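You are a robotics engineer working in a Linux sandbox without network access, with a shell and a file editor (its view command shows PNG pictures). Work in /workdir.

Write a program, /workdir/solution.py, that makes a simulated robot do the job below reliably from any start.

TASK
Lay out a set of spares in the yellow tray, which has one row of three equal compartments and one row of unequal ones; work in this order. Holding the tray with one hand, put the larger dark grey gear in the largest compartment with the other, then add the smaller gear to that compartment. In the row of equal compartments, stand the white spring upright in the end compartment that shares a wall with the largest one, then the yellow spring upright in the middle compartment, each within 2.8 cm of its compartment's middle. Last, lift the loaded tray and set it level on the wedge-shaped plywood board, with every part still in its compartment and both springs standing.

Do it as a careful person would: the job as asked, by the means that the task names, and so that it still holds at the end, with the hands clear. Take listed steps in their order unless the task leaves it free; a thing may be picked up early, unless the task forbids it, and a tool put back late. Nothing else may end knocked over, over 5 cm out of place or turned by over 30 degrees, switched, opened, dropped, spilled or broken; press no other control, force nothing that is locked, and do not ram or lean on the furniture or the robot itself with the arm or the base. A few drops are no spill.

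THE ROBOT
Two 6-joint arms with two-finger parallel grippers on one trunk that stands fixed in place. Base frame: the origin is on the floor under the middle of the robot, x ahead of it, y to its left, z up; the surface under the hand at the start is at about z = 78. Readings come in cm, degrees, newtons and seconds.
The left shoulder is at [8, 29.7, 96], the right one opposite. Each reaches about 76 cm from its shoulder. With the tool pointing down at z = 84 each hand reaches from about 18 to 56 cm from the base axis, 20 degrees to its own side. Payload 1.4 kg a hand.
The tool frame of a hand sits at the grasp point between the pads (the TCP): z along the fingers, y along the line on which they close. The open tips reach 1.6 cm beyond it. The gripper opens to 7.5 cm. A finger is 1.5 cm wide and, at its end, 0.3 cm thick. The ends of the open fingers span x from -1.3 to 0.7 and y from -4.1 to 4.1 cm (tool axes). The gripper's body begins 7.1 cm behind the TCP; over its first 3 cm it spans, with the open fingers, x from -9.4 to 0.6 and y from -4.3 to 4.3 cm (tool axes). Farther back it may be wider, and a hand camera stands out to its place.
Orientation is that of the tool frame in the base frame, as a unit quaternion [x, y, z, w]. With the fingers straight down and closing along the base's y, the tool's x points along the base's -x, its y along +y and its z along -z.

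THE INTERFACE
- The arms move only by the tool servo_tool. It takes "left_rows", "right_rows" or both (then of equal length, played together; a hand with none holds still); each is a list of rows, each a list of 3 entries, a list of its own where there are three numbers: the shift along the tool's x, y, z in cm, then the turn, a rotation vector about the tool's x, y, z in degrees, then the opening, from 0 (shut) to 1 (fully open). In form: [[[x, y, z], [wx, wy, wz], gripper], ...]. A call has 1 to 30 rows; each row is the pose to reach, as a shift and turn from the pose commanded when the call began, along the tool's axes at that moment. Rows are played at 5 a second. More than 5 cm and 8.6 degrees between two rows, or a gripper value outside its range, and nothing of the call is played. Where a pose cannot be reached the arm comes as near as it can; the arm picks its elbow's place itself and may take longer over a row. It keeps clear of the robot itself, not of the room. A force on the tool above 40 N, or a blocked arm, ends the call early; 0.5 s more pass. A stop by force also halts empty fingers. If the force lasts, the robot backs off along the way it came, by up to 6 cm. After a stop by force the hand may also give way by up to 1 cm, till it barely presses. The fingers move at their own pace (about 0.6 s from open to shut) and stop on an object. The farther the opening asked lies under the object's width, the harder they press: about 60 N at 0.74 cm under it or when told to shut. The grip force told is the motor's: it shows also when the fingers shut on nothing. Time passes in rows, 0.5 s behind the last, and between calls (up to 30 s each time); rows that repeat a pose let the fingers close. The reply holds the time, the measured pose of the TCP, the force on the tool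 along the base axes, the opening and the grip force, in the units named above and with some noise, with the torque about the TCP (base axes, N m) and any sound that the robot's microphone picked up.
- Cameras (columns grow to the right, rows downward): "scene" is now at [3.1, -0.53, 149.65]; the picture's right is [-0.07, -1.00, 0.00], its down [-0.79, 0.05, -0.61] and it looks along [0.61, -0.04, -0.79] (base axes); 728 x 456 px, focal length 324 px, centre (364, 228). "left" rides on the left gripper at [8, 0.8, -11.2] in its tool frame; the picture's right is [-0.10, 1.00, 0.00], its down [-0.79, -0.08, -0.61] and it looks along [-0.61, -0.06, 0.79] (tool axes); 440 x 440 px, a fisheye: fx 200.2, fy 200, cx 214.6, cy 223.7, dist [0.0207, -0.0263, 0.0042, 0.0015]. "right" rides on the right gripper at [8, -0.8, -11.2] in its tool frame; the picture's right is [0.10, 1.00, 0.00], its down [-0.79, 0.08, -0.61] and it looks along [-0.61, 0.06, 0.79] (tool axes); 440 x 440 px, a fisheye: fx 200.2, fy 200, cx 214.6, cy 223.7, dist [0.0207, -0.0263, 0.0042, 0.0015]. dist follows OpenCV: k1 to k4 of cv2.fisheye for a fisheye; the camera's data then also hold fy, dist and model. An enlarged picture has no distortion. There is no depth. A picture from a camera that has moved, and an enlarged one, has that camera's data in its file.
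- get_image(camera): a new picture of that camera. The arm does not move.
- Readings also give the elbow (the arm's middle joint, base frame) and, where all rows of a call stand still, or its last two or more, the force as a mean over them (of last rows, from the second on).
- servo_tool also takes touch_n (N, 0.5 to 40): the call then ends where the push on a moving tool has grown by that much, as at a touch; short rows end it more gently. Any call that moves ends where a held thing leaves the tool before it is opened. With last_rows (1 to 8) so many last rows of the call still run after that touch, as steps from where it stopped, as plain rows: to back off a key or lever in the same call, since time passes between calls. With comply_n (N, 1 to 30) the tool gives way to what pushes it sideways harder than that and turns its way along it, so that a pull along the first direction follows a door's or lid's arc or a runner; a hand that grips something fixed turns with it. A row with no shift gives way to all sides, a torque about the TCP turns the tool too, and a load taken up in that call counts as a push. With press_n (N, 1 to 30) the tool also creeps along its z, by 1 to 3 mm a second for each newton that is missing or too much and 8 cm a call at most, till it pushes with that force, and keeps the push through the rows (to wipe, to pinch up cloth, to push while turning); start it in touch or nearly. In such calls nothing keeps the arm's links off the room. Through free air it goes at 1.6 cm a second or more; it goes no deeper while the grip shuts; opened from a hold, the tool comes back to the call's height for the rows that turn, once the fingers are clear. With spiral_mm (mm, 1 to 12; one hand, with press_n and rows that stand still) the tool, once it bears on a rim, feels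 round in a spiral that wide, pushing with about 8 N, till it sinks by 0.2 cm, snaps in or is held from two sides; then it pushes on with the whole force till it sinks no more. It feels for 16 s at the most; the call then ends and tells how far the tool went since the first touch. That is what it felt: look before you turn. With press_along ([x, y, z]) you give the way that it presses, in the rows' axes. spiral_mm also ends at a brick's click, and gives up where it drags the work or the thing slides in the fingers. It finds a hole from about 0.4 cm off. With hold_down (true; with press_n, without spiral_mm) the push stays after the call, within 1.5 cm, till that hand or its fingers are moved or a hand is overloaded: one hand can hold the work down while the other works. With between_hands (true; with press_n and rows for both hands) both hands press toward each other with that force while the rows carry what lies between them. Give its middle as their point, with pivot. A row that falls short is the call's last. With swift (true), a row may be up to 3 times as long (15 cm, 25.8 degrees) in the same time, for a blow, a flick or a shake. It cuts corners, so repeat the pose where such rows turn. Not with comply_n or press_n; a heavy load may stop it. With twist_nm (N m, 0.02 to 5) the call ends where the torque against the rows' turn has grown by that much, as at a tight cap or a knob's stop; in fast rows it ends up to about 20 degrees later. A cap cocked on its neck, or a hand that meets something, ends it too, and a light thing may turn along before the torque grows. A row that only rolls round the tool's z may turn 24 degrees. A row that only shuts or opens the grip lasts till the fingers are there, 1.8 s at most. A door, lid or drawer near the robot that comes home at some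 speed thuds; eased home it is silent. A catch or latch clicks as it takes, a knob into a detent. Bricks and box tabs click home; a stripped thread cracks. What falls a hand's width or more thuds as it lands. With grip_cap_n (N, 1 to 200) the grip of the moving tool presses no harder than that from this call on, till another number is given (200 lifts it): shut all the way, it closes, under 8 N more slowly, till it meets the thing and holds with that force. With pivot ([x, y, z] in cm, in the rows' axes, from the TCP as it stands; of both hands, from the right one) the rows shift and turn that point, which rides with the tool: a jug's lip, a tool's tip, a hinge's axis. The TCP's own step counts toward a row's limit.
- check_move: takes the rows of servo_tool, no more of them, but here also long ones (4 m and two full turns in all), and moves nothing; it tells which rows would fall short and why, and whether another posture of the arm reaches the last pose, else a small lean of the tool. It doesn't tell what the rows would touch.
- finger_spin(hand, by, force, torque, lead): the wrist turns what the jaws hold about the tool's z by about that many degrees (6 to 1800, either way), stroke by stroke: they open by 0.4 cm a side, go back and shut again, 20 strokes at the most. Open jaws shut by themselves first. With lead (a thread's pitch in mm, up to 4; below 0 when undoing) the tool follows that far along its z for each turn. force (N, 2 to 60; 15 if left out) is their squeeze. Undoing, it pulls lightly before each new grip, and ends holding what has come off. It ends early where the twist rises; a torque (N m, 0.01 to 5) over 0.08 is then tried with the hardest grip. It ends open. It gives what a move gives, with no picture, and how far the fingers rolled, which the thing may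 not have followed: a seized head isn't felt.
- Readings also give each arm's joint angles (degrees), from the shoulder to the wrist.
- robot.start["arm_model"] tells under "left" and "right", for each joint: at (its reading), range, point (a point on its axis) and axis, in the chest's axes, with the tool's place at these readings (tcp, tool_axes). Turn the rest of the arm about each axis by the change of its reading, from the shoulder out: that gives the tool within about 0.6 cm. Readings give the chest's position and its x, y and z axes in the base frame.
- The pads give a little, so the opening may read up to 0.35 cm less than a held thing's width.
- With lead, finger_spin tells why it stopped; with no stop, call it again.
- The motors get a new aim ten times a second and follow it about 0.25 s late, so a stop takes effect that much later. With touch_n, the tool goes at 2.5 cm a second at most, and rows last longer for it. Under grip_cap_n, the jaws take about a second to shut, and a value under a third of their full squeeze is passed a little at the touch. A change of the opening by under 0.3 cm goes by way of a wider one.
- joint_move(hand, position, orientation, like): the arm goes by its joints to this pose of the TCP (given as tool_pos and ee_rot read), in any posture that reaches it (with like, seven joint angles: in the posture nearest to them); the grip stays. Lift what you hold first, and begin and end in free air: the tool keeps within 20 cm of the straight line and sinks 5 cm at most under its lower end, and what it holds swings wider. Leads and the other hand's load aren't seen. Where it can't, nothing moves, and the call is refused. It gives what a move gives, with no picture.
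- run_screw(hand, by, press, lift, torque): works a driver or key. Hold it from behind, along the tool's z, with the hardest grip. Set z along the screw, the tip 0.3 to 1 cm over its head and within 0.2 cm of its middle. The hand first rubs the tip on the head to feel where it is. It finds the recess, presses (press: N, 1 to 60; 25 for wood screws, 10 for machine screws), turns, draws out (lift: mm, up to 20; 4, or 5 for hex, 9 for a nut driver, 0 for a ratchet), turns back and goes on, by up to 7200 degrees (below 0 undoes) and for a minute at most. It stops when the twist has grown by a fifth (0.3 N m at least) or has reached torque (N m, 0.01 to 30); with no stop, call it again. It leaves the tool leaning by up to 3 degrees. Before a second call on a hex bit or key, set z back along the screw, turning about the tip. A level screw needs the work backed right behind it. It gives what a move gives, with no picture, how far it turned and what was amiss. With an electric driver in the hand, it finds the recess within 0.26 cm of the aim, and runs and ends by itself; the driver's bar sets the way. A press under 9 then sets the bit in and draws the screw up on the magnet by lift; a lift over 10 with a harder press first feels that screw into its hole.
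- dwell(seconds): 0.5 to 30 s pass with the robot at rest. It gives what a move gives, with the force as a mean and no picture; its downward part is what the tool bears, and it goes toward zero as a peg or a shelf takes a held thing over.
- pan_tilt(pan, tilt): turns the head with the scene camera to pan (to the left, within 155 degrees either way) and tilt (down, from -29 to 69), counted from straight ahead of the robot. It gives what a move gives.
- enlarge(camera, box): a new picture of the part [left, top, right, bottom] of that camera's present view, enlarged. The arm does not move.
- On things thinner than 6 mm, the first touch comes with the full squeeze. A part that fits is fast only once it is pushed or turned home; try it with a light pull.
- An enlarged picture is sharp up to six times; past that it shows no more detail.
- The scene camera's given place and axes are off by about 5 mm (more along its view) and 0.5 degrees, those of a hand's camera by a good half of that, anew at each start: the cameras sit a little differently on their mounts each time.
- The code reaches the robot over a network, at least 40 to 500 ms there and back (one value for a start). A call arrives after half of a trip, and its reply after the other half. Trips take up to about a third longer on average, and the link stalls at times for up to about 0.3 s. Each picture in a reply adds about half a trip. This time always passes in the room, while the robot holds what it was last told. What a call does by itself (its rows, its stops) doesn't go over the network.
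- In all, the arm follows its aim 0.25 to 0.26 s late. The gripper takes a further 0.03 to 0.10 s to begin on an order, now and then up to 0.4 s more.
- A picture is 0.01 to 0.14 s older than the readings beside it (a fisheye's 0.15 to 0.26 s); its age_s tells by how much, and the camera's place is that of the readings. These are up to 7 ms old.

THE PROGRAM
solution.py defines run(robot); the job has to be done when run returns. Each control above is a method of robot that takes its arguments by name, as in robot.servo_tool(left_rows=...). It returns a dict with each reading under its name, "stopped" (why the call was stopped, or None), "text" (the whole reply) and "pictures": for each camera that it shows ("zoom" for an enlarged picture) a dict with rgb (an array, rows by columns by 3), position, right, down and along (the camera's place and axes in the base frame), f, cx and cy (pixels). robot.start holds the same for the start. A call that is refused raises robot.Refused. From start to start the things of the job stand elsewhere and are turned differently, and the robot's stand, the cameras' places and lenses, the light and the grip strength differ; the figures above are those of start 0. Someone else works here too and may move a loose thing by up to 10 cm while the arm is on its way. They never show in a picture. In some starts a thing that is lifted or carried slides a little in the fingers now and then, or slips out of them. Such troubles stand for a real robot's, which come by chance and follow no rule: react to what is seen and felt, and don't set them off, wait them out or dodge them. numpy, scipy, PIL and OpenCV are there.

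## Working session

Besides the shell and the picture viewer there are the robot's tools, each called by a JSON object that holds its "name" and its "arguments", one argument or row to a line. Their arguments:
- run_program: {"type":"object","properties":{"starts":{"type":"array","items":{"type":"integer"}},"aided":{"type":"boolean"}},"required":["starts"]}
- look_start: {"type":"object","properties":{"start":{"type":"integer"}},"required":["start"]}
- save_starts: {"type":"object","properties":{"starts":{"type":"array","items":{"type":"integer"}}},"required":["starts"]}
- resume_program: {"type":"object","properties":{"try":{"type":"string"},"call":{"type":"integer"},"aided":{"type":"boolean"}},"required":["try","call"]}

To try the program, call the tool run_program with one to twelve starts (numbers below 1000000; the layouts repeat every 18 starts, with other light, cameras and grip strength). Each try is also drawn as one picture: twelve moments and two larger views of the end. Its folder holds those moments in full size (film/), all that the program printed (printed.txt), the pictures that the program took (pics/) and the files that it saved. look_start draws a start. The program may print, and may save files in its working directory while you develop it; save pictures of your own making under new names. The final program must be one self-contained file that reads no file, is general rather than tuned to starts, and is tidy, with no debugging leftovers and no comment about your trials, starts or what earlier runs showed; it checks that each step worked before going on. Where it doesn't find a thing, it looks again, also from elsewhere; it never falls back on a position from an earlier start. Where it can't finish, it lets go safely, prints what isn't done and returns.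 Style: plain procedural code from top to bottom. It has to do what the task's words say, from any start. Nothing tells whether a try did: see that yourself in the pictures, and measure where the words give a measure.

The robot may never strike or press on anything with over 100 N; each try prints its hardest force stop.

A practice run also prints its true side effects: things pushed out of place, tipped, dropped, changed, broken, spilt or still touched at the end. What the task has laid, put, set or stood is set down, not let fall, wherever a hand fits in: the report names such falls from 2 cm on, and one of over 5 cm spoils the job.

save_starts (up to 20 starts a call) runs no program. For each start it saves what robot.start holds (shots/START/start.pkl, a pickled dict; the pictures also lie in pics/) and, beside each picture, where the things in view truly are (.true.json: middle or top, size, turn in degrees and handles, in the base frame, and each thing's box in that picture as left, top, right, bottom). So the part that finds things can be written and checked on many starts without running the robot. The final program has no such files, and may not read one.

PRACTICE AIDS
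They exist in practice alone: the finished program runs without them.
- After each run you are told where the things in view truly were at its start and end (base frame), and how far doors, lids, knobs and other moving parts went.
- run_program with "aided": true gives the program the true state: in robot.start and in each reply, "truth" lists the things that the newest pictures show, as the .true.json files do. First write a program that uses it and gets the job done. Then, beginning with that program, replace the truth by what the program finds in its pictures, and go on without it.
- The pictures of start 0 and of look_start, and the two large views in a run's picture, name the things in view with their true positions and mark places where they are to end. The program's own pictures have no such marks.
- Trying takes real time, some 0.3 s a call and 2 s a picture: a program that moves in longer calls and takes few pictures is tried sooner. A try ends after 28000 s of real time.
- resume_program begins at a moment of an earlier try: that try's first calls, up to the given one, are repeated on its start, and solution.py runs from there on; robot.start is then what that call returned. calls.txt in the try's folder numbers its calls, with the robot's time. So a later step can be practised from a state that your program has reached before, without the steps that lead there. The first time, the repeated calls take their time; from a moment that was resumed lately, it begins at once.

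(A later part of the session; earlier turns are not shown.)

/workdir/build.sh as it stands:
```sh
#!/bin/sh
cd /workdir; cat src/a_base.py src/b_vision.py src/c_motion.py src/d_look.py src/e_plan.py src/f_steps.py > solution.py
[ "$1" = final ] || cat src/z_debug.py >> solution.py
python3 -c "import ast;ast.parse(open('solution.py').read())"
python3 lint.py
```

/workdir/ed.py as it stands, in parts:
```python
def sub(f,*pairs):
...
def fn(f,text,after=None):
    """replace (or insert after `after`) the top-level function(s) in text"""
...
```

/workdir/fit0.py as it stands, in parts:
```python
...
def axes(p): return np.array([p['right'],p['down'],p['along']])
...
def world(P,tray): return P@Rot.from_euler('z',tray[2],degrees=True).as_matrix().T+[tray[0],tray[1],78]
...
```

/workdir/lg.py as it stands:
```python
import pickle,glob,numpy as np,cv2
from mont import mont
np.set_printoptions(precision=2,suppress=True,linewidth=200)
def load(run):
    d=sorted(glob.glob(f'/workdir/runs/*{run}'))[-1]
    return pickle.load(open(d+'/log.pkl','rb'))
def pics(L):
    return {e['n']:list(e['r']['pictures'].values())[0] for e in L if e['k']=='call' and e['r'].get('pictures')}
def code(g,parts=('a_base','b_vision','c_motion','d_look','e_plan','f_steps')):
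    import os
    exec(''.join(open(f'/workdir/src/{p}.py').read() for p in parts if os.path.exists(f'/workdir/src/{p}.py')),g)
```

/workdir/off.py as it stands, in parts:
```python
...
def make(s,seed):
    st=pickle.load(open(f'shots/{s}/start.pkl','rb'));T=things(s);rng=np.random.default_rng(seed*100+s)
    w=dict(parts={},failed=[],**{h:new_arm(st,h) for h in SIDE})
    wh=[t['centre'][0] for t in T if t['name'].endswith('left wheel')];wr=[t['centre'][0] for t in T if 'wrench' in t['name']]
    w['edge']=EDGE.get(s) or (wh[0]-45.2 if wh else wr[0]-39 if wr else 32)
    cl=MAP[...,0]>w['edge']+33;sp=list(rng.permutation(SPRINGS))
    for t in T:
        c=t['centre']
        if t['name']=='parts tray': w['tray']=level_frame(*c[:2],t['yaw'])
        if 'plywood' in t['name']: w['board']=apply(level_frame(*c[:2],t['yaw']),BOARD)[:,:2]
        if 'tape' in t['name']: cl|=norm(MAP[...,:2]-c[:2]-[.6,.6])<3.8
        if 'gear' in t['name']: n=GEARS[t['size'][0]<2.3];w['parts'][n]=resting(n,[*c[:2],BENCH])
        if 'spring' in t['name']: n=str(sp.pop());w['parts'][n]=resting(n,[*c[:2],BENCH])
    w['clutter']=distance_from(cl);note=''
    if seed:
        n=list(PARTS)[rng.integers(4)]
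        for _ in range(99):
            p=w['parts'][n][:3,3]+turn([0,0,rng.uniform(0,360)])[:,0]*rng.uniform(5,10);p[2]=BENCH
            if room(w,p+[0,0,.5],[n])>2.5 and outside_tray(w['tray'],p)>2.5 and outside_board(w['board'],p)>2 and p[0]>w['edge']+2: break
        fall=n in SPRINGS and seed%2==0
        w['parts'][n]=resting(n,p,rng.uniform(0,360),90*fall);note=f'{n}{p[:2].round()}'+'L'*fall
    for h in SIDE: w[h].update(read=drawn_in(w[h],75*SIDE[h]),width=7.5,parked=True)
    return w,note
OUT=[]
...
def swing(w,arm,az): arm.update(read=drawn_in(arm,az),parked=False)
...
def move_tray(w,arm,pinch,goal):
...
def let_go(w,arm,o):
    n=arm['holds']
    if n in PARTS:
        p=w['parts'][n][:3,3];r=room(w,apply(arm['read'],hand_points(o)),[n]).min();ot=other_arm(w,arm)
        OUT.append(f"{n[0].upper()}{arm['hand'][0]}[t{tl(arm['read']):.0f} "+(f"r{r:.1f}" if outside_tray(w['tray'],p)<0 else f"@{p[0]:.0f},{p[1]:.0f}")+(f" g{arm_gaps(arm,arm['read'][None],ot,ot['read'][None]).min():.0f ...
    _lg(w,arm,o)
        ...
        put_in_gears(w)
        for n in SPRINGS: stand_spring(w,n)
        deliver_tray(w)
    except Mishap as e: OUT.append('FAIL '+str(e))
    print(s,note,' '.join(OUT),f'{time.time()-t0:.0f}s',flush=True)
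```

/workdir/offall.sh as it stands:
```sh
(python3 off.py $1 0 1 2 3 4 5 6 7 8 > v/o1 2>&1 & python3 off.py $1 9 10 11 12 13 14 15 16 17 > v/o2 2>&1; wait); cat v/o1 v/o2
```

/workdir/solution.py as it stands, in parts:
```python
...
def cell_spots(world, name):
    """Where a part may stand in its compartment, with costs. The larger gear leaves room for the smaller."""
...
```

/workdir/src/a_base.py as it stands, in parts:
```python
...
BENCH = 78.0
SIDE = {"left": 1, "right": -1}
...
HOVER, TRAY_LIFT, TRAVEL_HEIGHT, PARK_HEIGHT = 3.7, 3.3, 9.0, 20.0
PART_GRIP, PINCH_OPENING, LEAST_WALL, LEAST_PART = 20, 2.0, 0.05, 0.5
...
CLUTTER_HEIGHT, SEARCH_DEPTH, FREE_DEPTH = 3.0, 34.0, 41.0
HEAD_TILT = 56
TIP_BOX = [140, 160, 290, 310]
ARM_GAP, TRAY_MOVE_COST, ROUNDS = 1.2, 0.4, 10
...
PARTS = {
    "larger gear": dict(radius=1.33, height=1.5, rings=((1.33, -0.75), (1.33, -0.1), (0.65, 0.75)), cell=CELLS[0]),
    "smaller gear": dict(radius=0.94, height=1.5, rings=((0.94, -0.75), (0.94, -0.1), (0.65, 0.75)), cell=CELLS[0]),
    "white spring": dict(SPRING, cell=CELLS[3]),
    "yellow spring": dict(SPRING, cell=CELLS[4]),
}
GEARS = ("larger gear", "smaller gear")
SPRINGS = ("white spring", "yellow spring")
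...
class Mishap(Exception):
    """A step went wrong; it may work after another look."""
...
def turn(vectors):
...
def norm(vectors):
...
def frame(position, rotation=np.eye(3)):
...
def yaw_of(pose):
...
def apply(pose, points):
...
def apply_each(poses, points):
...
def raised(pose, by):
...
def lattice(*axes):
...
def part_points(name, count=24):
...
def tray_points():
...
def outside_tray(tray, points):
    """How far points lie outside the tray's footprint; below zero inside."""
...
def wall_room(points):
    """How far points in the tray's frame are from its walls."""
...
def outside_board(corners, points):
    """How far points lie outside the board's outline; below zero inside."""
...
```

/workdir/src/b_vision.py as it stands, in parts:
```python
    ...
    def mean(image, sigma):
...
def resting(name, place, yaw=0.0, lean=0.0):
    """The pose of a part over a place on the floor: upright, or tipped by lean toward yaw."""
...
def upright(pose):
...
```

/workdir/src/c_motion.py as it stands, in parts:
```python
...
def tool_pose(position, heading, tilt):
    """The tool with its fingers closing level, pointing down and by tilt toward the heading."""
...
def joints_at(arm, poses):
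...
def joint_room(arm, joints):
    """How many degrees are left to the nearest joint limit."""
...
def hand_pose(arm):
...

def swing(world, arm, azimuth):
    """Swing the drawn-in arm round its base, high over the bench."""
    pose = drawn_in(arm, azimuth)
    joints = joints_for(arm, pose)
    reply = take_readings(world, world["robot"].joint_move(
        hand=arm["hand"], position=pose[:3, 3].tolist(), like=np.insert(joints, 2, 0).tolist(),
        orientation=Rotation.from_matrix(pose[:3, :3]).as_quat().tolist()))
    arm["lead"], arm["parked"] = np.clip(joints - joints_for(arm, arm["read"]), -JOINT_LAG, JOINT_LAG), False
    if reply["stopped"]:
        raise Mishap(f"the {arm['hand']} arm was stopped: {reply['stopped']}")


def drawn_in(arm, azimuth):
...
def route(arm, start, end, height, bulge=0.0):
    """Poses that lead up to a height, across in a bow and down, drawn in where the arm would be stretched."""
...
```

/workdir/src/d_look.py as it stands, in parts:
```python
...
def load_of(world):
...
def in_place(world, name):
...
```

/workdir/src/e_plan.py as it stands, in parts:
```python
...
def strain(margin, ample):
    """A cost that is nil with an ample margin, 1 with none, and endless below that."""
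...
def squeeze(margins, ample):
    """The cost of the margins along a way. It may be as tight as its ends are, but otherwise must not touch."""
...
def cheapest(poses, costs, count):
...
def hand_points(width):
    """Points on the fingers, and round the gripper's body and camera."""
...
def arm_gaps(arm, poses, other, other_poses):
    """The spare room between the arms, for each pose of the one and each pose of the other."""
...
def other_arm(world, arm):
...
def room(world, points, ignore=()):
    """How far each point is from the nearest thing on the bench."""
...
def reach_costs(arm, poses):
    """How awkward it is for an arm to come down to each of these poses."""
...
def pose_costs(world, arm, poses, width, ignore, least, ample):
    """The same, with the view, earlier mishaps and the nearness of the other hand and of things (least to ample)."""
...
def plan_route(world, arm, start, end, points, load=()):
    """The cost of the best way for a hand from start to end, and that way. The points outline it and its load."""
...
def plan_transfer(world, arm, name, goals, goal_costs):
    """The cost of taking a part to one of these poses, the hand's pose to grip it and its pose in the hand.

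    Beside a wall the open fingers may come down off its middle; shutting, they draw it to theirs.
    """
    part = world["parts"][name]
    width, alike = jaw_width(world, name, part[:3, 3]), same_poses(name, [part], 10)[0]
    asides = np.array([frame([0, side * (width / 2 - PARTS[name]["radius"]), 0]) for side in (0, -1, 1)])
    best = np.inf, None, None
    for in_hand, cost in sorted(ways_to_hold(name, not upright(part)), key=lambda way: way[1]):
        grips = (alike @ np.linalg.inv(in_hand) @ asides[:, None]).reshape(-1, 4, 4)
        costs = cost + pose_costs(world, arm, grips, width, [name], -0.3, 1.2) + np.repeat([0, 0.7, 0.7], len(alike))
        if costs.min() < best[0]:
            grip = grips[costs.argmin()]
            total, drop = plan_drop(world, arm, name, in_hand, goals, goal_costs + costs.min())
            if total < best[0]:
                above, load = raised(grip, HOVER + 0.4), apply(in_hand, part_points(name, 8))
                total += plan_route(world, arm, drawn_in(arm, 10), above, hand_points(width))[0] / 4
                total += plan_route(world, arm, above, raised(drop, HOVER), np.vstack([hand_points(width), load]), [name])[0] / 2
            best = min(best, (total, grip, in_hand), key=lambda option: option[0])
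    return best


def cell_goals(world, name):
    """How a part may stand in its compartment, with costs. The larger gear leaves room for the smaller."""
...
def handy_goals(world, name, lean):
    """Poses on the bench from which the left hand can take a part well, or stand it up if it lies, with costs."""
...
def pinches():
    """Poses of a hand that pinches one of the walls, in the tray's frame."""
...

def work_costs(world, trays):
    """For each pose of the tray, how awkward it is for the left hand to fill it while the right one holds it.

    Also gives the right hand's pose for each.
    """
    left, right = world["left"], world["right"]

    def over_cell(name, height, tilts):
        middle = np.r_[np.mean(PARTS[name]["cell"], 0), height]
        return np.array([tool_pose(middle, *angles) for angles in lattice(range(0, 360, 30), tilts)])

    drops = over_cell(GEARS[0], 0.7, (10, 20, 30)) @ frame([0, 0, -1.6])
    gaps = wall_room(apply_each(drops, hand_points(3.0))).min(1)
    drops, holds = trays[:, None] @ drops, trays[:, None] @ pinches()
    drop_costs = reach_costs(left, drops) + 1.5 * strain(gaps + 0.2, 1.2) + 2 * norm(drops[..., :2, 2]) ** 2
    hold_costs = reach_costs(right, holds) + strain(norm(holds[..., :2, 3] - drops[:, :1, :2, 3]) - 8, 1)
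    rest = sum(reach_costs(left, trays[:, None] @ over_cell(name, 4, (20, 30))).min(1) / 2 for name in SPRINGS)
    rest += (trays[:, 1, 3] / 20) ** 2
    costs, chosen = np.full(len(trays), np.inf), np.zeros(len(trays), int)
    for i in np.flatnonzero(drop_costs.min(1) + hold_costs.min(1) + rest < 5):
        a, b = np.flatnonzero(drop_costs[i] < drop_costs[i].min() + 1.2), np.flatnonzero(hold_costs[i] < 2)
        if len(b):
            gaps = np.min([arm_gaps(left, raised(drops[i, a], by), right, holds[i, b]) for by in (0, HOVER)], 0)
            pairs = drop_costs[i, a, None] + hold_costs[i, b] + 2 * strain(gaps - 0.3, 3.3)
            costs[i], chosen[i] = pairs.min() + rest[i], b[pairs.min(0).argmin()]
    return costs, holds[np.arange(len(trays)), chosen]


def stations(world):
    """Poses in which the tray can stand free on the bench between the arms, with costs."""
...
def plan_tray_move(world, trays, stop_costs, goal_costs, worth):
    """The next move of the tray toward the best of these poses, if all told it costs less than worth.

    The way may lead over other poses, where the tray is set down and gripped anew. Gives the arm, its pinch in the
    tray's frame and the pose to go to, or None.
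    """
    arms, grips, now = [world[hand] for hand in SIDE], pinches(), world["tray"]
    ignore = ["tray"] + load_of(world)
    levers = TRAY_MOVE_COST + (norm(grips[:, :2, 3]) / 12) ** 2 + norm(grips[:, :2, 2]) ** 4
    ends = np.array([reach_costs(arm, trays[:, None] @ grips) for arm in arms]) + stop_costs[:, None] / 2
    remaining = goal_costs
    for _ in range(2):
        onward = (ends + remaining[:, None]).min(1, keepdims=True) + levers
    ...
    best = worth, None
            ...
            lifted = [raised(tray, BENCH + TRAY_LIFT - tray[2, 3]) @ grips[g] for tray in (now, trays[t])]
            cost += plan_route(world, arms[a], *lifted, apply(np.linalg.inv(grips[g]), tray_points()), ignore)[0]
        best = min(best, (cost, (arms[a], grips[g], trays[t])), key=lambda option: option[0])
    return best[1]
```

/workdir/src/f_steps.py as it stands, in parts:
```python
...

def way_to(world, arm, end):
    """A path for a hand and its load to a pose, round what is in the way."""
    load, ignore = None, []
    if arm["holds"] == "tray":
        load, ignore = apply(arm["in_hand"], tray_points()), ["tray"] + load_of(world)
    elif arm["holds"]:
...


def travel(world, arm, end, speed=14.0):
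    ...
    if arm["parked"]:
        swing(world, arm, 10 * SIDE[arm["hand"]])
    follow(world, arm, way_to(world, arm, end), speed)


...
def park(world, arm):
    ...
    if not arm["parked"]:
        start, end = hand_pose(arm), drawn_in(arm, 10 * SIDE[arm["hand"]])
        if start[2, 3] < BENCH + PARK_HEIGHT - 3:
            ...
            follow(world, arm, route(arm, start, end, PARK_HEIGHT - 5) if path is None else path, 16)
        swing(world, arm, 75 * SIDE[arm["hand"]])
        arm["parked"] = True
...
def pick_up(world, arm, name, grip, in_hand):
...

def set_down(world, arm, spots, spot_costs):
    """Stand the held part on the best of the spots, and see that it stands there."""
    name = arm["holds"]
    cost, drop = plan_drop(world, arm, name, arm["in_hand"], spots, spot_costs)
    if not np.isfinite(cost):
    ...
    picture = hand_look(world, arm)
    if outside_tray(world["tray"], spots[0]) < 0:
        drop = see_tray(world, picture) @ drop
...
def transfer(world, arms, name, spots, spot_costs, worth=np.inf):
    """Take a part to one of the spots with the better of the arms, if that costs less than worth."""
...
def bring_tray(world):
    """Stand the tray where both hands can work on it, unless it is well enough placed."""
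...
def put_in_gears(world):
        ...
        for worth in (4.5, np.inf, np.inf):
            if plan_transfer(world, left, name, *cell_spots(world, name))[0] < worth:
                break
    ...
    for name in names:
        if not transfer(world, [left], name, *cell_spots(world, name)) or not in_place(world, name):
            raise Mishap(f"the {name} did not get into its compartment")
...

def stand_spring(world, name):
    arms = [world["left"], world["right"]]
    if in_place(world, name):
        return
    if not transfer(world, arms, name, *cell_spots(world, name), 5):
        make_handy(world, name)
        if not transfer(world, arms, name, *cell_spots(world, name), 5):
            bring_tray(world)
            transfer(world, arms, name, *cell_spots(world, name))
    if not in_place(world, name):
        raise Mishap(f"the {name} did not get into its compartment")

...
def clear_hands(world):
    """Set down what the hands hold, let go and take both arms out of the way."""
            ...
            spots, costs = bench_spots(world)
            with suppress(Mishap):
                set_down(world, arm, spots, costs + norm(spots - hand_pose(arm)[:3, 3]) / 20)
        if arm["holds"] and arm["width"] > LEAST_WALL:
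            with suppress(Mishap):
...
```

```bash
cd /workdir && python3 - <<'E'
from ed import *
fn('e_plan','''def plan_route(world, arm, start, end):
    """The cost of the best way for a hand and its load from start to end, and that way."""
    points, other, held = hand_points(arm["opening"] or arm["width"]), other_arm(world, arm), arm["holds"]
    lowest, ignore = TRAVEL_HEIGHT, [held] + (load_of(world) if held == "tray" else [])
    if held:
        lowest, points = max(start[2, 3], end[2, 3]) - BENCH, np.vstack([points, held_points(arm)])
    best = np.inf, None
    for lift, bulge in lattice((0, 1.2, 2.4, 4), (0, -3, 3, -6, 6, -10, 10, -15, 15)):
        cost = lift / 2 + abs(bulge) / 30
        if cost < best[0]:
            path = route(arm, start, end, lowest + lift, bulge)
            cost += 3 * squeeze(room(world, apply_each(path, points), ignore).min(1), 0.9)
            cost += squeeze(joint_room(arm, joints_at(arm, path)) + 3, 3)
            if held:
                cost += 2 * squeeze((path @ arm["in_hand"])[:, 0, 3] - world["edge"] - 2, 4)
            if other["claim"] is not None:
                cost += 2 * squeeze(arm_gaps(arm, path, other, other["claim"][None])[:, 0], 2.2)
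            best = min(best, (cost, path), key=lambda option: option[0])
    return best''')
fn('e_plan','''def held_points(arm):
    """Points on what a hand holds, in the tool's axes."""
    return apply(arm["in_hand"], tray_points() if arm["holds"] == "tray" else part_points(arm["holds"], 8))''',after='hand_points')
sub('e_plan','''                above, load = raised(grip, HOVER + 0.4), apply(in_hand, part_points(name, 8))
                total += plan_route(world, arm, drawn_in(arm, 10), above, hand_points(width))[0] / 4
                total += plan_route(world, arm, above, raised(drop, HOVER), np.vstack([hand_points(width), load]), [name])[0] / 2
''','''                empty, laden = dict(arm, opening=width), dict(arm, opening=width, holds=name, in_hand=in_hand)
                total += plan_route(world, empty, drawn_in(arm, AHEAD), raised(grip, HOVER))[0] / 4
                total += plan_route(world, laden, raised(grip, HOVER + 0.4), raised(drop, HOVER))[0] / 2
''','''            cost += plan_route(world, arms[a], *lifted, apply(np.linalg.inv(grips[g]), tray_points()), ignore)[0]
''','''            laden = dict(arms[a], opening=PINCH_OPENING, holds="tray", in_hand=np.linalg.inv(grips[g]))
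            cost += plan_route(world, laden, *lifted)[0]
''')
fn('e_plan','''def work_costs(world, trays):
    """For each pose of the tray, how awkward it is for the left hand to fill it while the right one holds it.

    Also gives the right hand's pose for each.
    """
    left, right = world["left"], world["right"]

    def over_cell(name, height, tilts):
        middle = np.r_[PARTS[name]["cell"].mean(0), height]
        return np.array([tool_pose(middle, *angles) for angles in lattice(range(0, 360, 30), tilts)])

    drops = over_cell(GEARS[0], 0.7, (10, 20, 30)) @ frame([0, 0, -1.6])
    drop_costs = 1.5 * strain(wall_room(apply_each(drops, hand_points(3.0))).min(1) + 0.2, 1.2)
    drop_costs += 2 * norm(drops[:, :2, 2]) ** 2
    hold_costs = strain(norm(pinches()[:, :2, 3] - drops[0, :2, 3]) - 8, 1)
    drops, holds = trays[:, None] @ drops, trays[:, None] @ pinches()
    rest = sum(reach_costs(left, trays[:, None] @ over_cell(name, 4, (20, 30))).min(1) / 2 for name in SPRINGS)
    rest += (trays[:, 1, 3] / 20) ** 2
    bounds = rest + (drop_costs + reach_costs(left, drops)).min(1) + (hold_costs + reach_costs(right, holds)).min(1)
    costs, chosen, ignore = np.full(len(trays), np.inf), holds[:, 0].copy(), ["tray", *GEARS] + load_of(world)
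    for i in cheapest(range(len(trays)), bounds, 120)[0]:
        there = dict(world, tray=trays[i])
        drop, a = cheapest(drops[i], drop_costs + pose_costs(there, left, drops[i], 3.0, ignore, 0.3, 1.2), 12)
        hold, b = cheapest(holds[i], hold_costs + pose_costs(there, right, holds[i], PINCH_OPENING, ignore, 0.3, 1.2), 30)
        if len(drop) and len(hold):
            gaps = np.min([arm_gaps(left, raised(drop, by), right, hold) for by in (0, HOVER)], 0)
            pairs = a[:, None] + b + 2 * strain(gaps - 0.3, 3.3)
            costs[i], chosen[i] = pairs.min() + rest[i], hold[pairs.min(0).argmin()]
    return costs, chosen''')
sub('a_base','HEAD_TILT = 56\n','HEAD_TILT, AHEAD, ASIDE = 56, 10, 75\n')
fn('c_motion','''def drawn_in(arm, outward):
    azimuth = outward * SIDE[arm["hand"]]
    return tool_pose([*(arm["base"][:2] + turn([0, 0, azimuth])[:2, 0] * 33), BENCH + PARK_HEIGHT], azimuth, 20)''')
sub('c_motion','def swing(world, arm, azimuth):','def swing(world, arm, outward):','pose = drawn_in(arm, azimuth)','pose = drawn_in(arm, outward)')
fn('f_steps','''def way_to(world, arm, end):
    path = plan_route(world, arm, hand_pose(arm), end)[1]
    if path is None:
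        raise Mishap(f"the {arm['hand']} hand has no free way")
    return path''')
sub('f_steps','swing(world, arm, 10 * SIDE[arm["hand"]])','swing(world, arm, AHEAD)','drawn_in(arm, 10 * SIDE[arm["hand"]])','drawn_in(arm, AHEAD)','75 * SIDE[arm["hand"]]','ASIDE',
'''def set_down(world, arm, spots, spot_costs):
    """Stand the held part on the best of the spots, and see that it stands there."""''','''def set_down(world, arm, goals, goal_costs):
    """Set the held part down in the best of these poses, and see that it is there."""''','arm["in_hand"], spots, spot_costs)','arm["in_hand"], goals, goal_costs)','spots[0]) < 0','goals[0][:3, 3]) < 0',
'''            with suppress(Mishap):
                set_down(world, arm, spots, costs + norm(spots - hand_pose(arm)[:3, 3]) / 20)
''','''            goals = [resting(arm["holds"], spot) for spot in spots]
            with suppress(Mishap):
                set_down(world, arm, *cheapest(goals, costs + norm(spots - hand_pose(arm)[:3, 3]) / 20, 80))
''','''            if plan_transfer(world, left, name, *cell_spots(world, name))[0] < worth:''','''            if plan_transfer(world, left, name, *cell_goals(world, name))[0] < worth:''','[left], name, *cell_spots','[left], name, *cell_goals')
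fn('f_steps','''def transfer(world, arms, name, goals, goal_costs, worth=np.inf):
    """Take a part to one of these poses with the better of the arms, if that costs less than worth."""
    plans = [plan_transfer(world, arm, name, goals, goal_costs) for arm in arms]
    (cost, grip, in_hand), arm = min(zip(plans, arms), key=lambda option: option[0][0])
    if cost < worth:
        pick_up(world, arm, name, grip, in_hand)
        set_down(world, arm, goals, goal_costs)
    return cost < worth


def make_handy(world, name):
    """Stand a part where the left hand can take it well. Failing that, lay it there, or take the tray away from it."""
    left, right = world["left"], world["right"]
    standing, lying = handy_goals(world, name, 0), handy_goals(world, name, 90)
    options = [(*standing, np.inf)] if upright(world["parts"][name]) else [(*standing, 7), (*lying, np.inf)]
    claim, right["claim"] = right["claim"], None
    if not any(transfer(world, [left, right], name, *option) for option in options):
        if 0 < outside_tray(world["tray"], world["parts"][name][:3, 3]) < 5:
            bring_tray(world, anyway=True)
        raise Mishap(f"neither hand could take the {name}")
    right["claim"] = claim''')
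fn('f_steps','''def bring_tray(world, anyway=False):
    """Stand the tray where both hands can work on it, unless it is well enough placed."""
    trays, stop_costs = stations(world)
    goal_costs = work_costs(world, trays)[0]
    for forced in (anyway, False, False, False):
        worth = np.inf if forced else work_costs(world, world["tray"][None])[0][0]
        plan = plan_tray_move(world, trays, stop_costs, goal_costs, worth)
        if plan is None:
            break
        move_tray(world, *plan)''')
fn('f_steps','''def stand_spring(world, name):
    arms = [world["left"], world["right"]]
    for worth in (5, 6, 8, np.inf):
        if in_place(world, name) or transfer(world, arms, name, *cell_goals(world, name), worth):
            break
        if worth > 5 and upright(world["parts"][name]):
            bring_tray(world)
        else:
            make_handy(world, name)
    if not in_place(world, name):
        raise Mishap(f"the {name} did not get into its compartment")''')
s=open('off.py').read().replace("75*SIDE[h]","75").replace("""        n=list(PARTS)[rng.integers(4)]
""","""        n=list(PARTS)[rng.integers(2 if seed>=100 else 0,4)]
        if seed>=100:
            for _ in range(99):
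                p=w['parts'][n][:3,3]+turn([0,0,rng.uniform(0,360)])[:,0]*rng.uniform(0,9);p[2]=BENCH;q=resting(n,p,rng.uniform(0,360),90);c=apply(q,[[0,0,-2],[0,0,0],[0,0,2]])
                if room(w,c,[n]).min()>.8 and outside_tray(w['tray'],p)>0 and outside_board(w['board'],p)>2 and p[0]>w['edge']+2: break
            w['fall']=n,q;note=f'{n[0]}{p[:2].round()}{yaw_of(q):.0f}'
    if 0<seed<100:
""").replace("""        for n in SPRINGS: stand_spring(w,n)
""","""        for n in SPRINGS:
            if w.get('fall',[0])[0]==n and abs(outside_tray(w['tray'],apply(w['fall'][1],[[0,0,-2],[0,0,0],[0,0,2]])).min()+3)>4:
                w['parts'][n]=w['fall'][1];OUT.clear()
            for k in range(3):
                try: stand_spring(w,n);break
                except Mishap as e:
                    if k==2: raise
                    OUT.append('again:'+str(e)[-20:]);clear_hands(w)
""");open('off.py','w').write(s)
E
./build.sh; sh offall.sh 0 | sed 's/;[^)]*)/)/g'; sh offall.sh 100 | sed 's/;[^)]*)/)/g'
```

```text
0  Tl(49,4,120) Ll[t15 r0.2 g2] Sl[t30 r0.5 g2] Wl[t15 r0.6] Yl[t15 r0.6] Tr(42,-21,150) 6s
1  Tr(60,4,100) Lr[t25 @43,12] Ll[t35 r0.4 g3] Sl[t30 r-0.1 g4] Wl[t25 r0.6] Yl[t30 r0.5] Tr(52,-47,20) 4s
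2  Tr(48,-4,100) Lr[t30 @48,12] Ll[t15 r0.2 g2] Sl[t35 r0.3 g2] Wl[t15 r0.6] Yl[t25 r0.6] Tr(57,-43,110) 5s
3  Tr(48,-4,140) Lr[t25 @43,12] Ll[t15 r0.2 g2] Sl[t30 r0.5 g2] Wl[t15 r0.8] Yl[t20 r0.8] Tr(55,-46,80) 7s
4  Tl(48,8,120) Ll[t15 @43,21] Ll[t15 r0.2 g2] Sl[t30 r0.5 g2] Wl[t25 r0.7] Yl[t15 r0.6] Tr(48,-24,80) 7s
5  Tl(50,0,100) Lr[t35 @48,15] Ll[t15 r0.2 g2] Sl[t30 r0.2 g2] Wl[t15 r0.6] Yl[t15 r0.6] Tr(57,-35,80) 4s
6  Tl(49,12,100) Ll[t15 @38,24] Ll[t10 r0.6 g3] Sl[t30 r0.2 g2] Wl[t15 r0.6] Yl[t15 r0.6] Tr(50,-14,130) 6s
7  Tl(49,8,160) Ll[t15 @38,18] Ll[t15 r0.2 g2] Sl[t30 r0.5 g2] Wl[t10 r0.8] Yl[t15 r0.8] Tr(43,-31,150) 5s
8  Tl(49,4,120) Ll[t40 r0.1 g2] Sl[t25 r0.6 g3] Wl[t15 r0.6] Yl[t15 r0.6] Tr(43,-21,130) 3s
9  Tl(46,-4,120) Lr[t35 @53,9] Ll[t15 r0.2 g2] Sl[t30 r0.5 g2] Wl[t15 r0.7] Yl[t15 r0.7] Tr(55,-27,70) 8s
10  Ll[t15 @40,21] Ll[t10 r0.6 g3] Sl[t30 r0.2 g4] Wl[t10 r0.5] Yl[t10 r0.5] Tr(51,-13,60) 7s
11  Tl(46,12,40) Ll[t15 @43,27] Ll[t5 r0.8 g3] Sl[t25 r0.1 g2] Wl[t10 r0.5] Yl[t10 r0.6] Tr(50,-29,10) 10s
12  Tr(46,0,100) Lr[t25 @40,15] Ll[t15 r0.2 g2] Sl[t10 r0.2 g3] Wl[t15 r0.6] Yl[t15 r0.6] Tr(46,-36,100) 8s
13  Tl(46,0,120) Lr[t25 @38,12] Ll[t15 r0.2 g2] Sl[t30 r0.5 g2] Wl[t15 r0.7] Yl[t15 r0.7] Tr(56,-31,100) 7s
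14  Tl(40,4,100) Ll[t20 @53,9] Ll[t20 r0.2 g2] Sl[t10 r0.2 g2] Wl[t15 r0.6] Yl[t25 r0.7] Tr(44,-33,130) 6s
15  Tr(46,0,140) Lr[t40 @53,12] Ll[t15 r0.2 g2] Sl[t30 r0.5 g2] Wl[t15 r0.8] Yl[t25 r0.8] Tr(58,-38,90) 5s
16  Lr[t25 @38,15] Ll[t15 r0.2 g2] Sl[t30 r0.5 g2] Wl[t15 r0.7] Yl[t10 r0.8] Tr(52,-34,110) 5s
17  Tl(43,4,100) Ll[t30 r0.3 g3] Sl[t20 r0.1 g4] Wl[t10 r0.5] Yl[t15 r0.6] Tr(47,-26,130) 3s
0 y[36. 44.]78 Yl[t55 r0.6] Tr(42,-21,150) 6s
1 y[41. -3.]131 Yr[t55 r0.3] Tr(52,-47,20) 4s
2 y[43. 12.]3 Yl[t-45 @43,15] Yl[t20 r0.6] Tr(57,-43,110) 6s
3 y[56. 12.]89 Yl[t55 r0.6] Tr(55,-46,80) 5s
4 y[59. 24.]131 Yl[t-45 r0.0] Tr(48,-24,80) 7s
5 w[51. 21.]-96 Wl[t55 r0.6] Yl[t15 r0.6] Tr(57,-35,80) 5s
6 w[55. 41.]-94 Wl[t55 r0.3] Yl[t15 r0.6] Tr(50,-14,130) 6s
7 y[56. 36.]-74 Yl[t-45 @56,36] Yl[t15 r0.8] Tr(43,-31,150) 8s
8 y[40. 33.]-50 Yl[t55 r0.6] Tr(43,-21,130) 4s
9 y[39.  9.]157 Yr[t55 r0.3] Tr(55,-27,70) 6s
10 w[40. 34.]99 Wl[t55 r0.2] Yl[t10 r0.5] Tr(51,-13,60) 6s
11 w[55. 26.]78 Wl[t60 r0.2] Yl[t10 r0.6] Tr(50,-29,10) 9s
12 w[53. 26.]37 Wl[t-45 r0.0] Yl[t15 r0.6] Tr(46,-36,100) 7s
13 w[45. 20.]47 Wl[t55 r0.4] Yl[t15 r0.7] Tr(56,-31,100) 7s
14 w[48. 15.]-25 Wl[t-45 r0.1] Yl[t25 r0.7] Tr(44,-33,130) 6s
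15 w[46. 25.]120 Wl[t55 r0.6] Yl[t25 r0.8] Tr(58,-38,90) 6s
16 w[54. 22.]123 again:ake the white spring again:ake the white spring FAIL neither hand could take the white spring 12s
17 y[54. 41.]117 Yl[t-45 @56,42] Yl[t15 r0.6] Tr(47,-26,130) 6s
```

```bash
cd /workdir && ls && wc -l src/*.py solution.py && cat build.sh
```

```text
an1.py
build.sh
cl.py
dbg.py
ds
e1.py
ed.py
fit0.py
fr.py
gh.py
hh.py
hh2.py
hs.py
kin.py
lg.py
lint.py
mk.py
mont.py
mv.py
off.py
offall.sh
pics
pv.py
reg0.py
rep.py
runs
shots
show.py
sl.py
solution.py
src
start0
sv.py
t1.py
t10.py
t11.py
t12.py
t13.py
t14.py
t15.py
t16.py
t17.py
t18.py
t19.py
t2.py
t20.py
t3.py
t4.py
t5.py
t6.py
t7.py
t8.py
t9.py
tab.py
tp.py
tv.py
tv2.py
tv3.py
tv4.py
tv5.py
util.py
v
   210 src/a_base.py
   532 src/b_vision.py
   174 src/c_motion.py
   223 src/d_look.py
   325 src/e_plan.py
   310 src/f_steps.py
   124 src/probe.py
    23 src/probe2.py
    63 src/z_debug.py
  1837 solution.py
  3821 total
#!/bin/sh
cd /workdir; cat src/a_base.py src/b_vision.py src/c_motion.py src/d_look.py src/e_plan.py src/f_steps.py > solution.py
[ "$1" = final ] || cat src/z_debug.py >> solution.py
python3 -c "import ast;ast.parse(open('solution.py').read())"
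python3 lint.py
```

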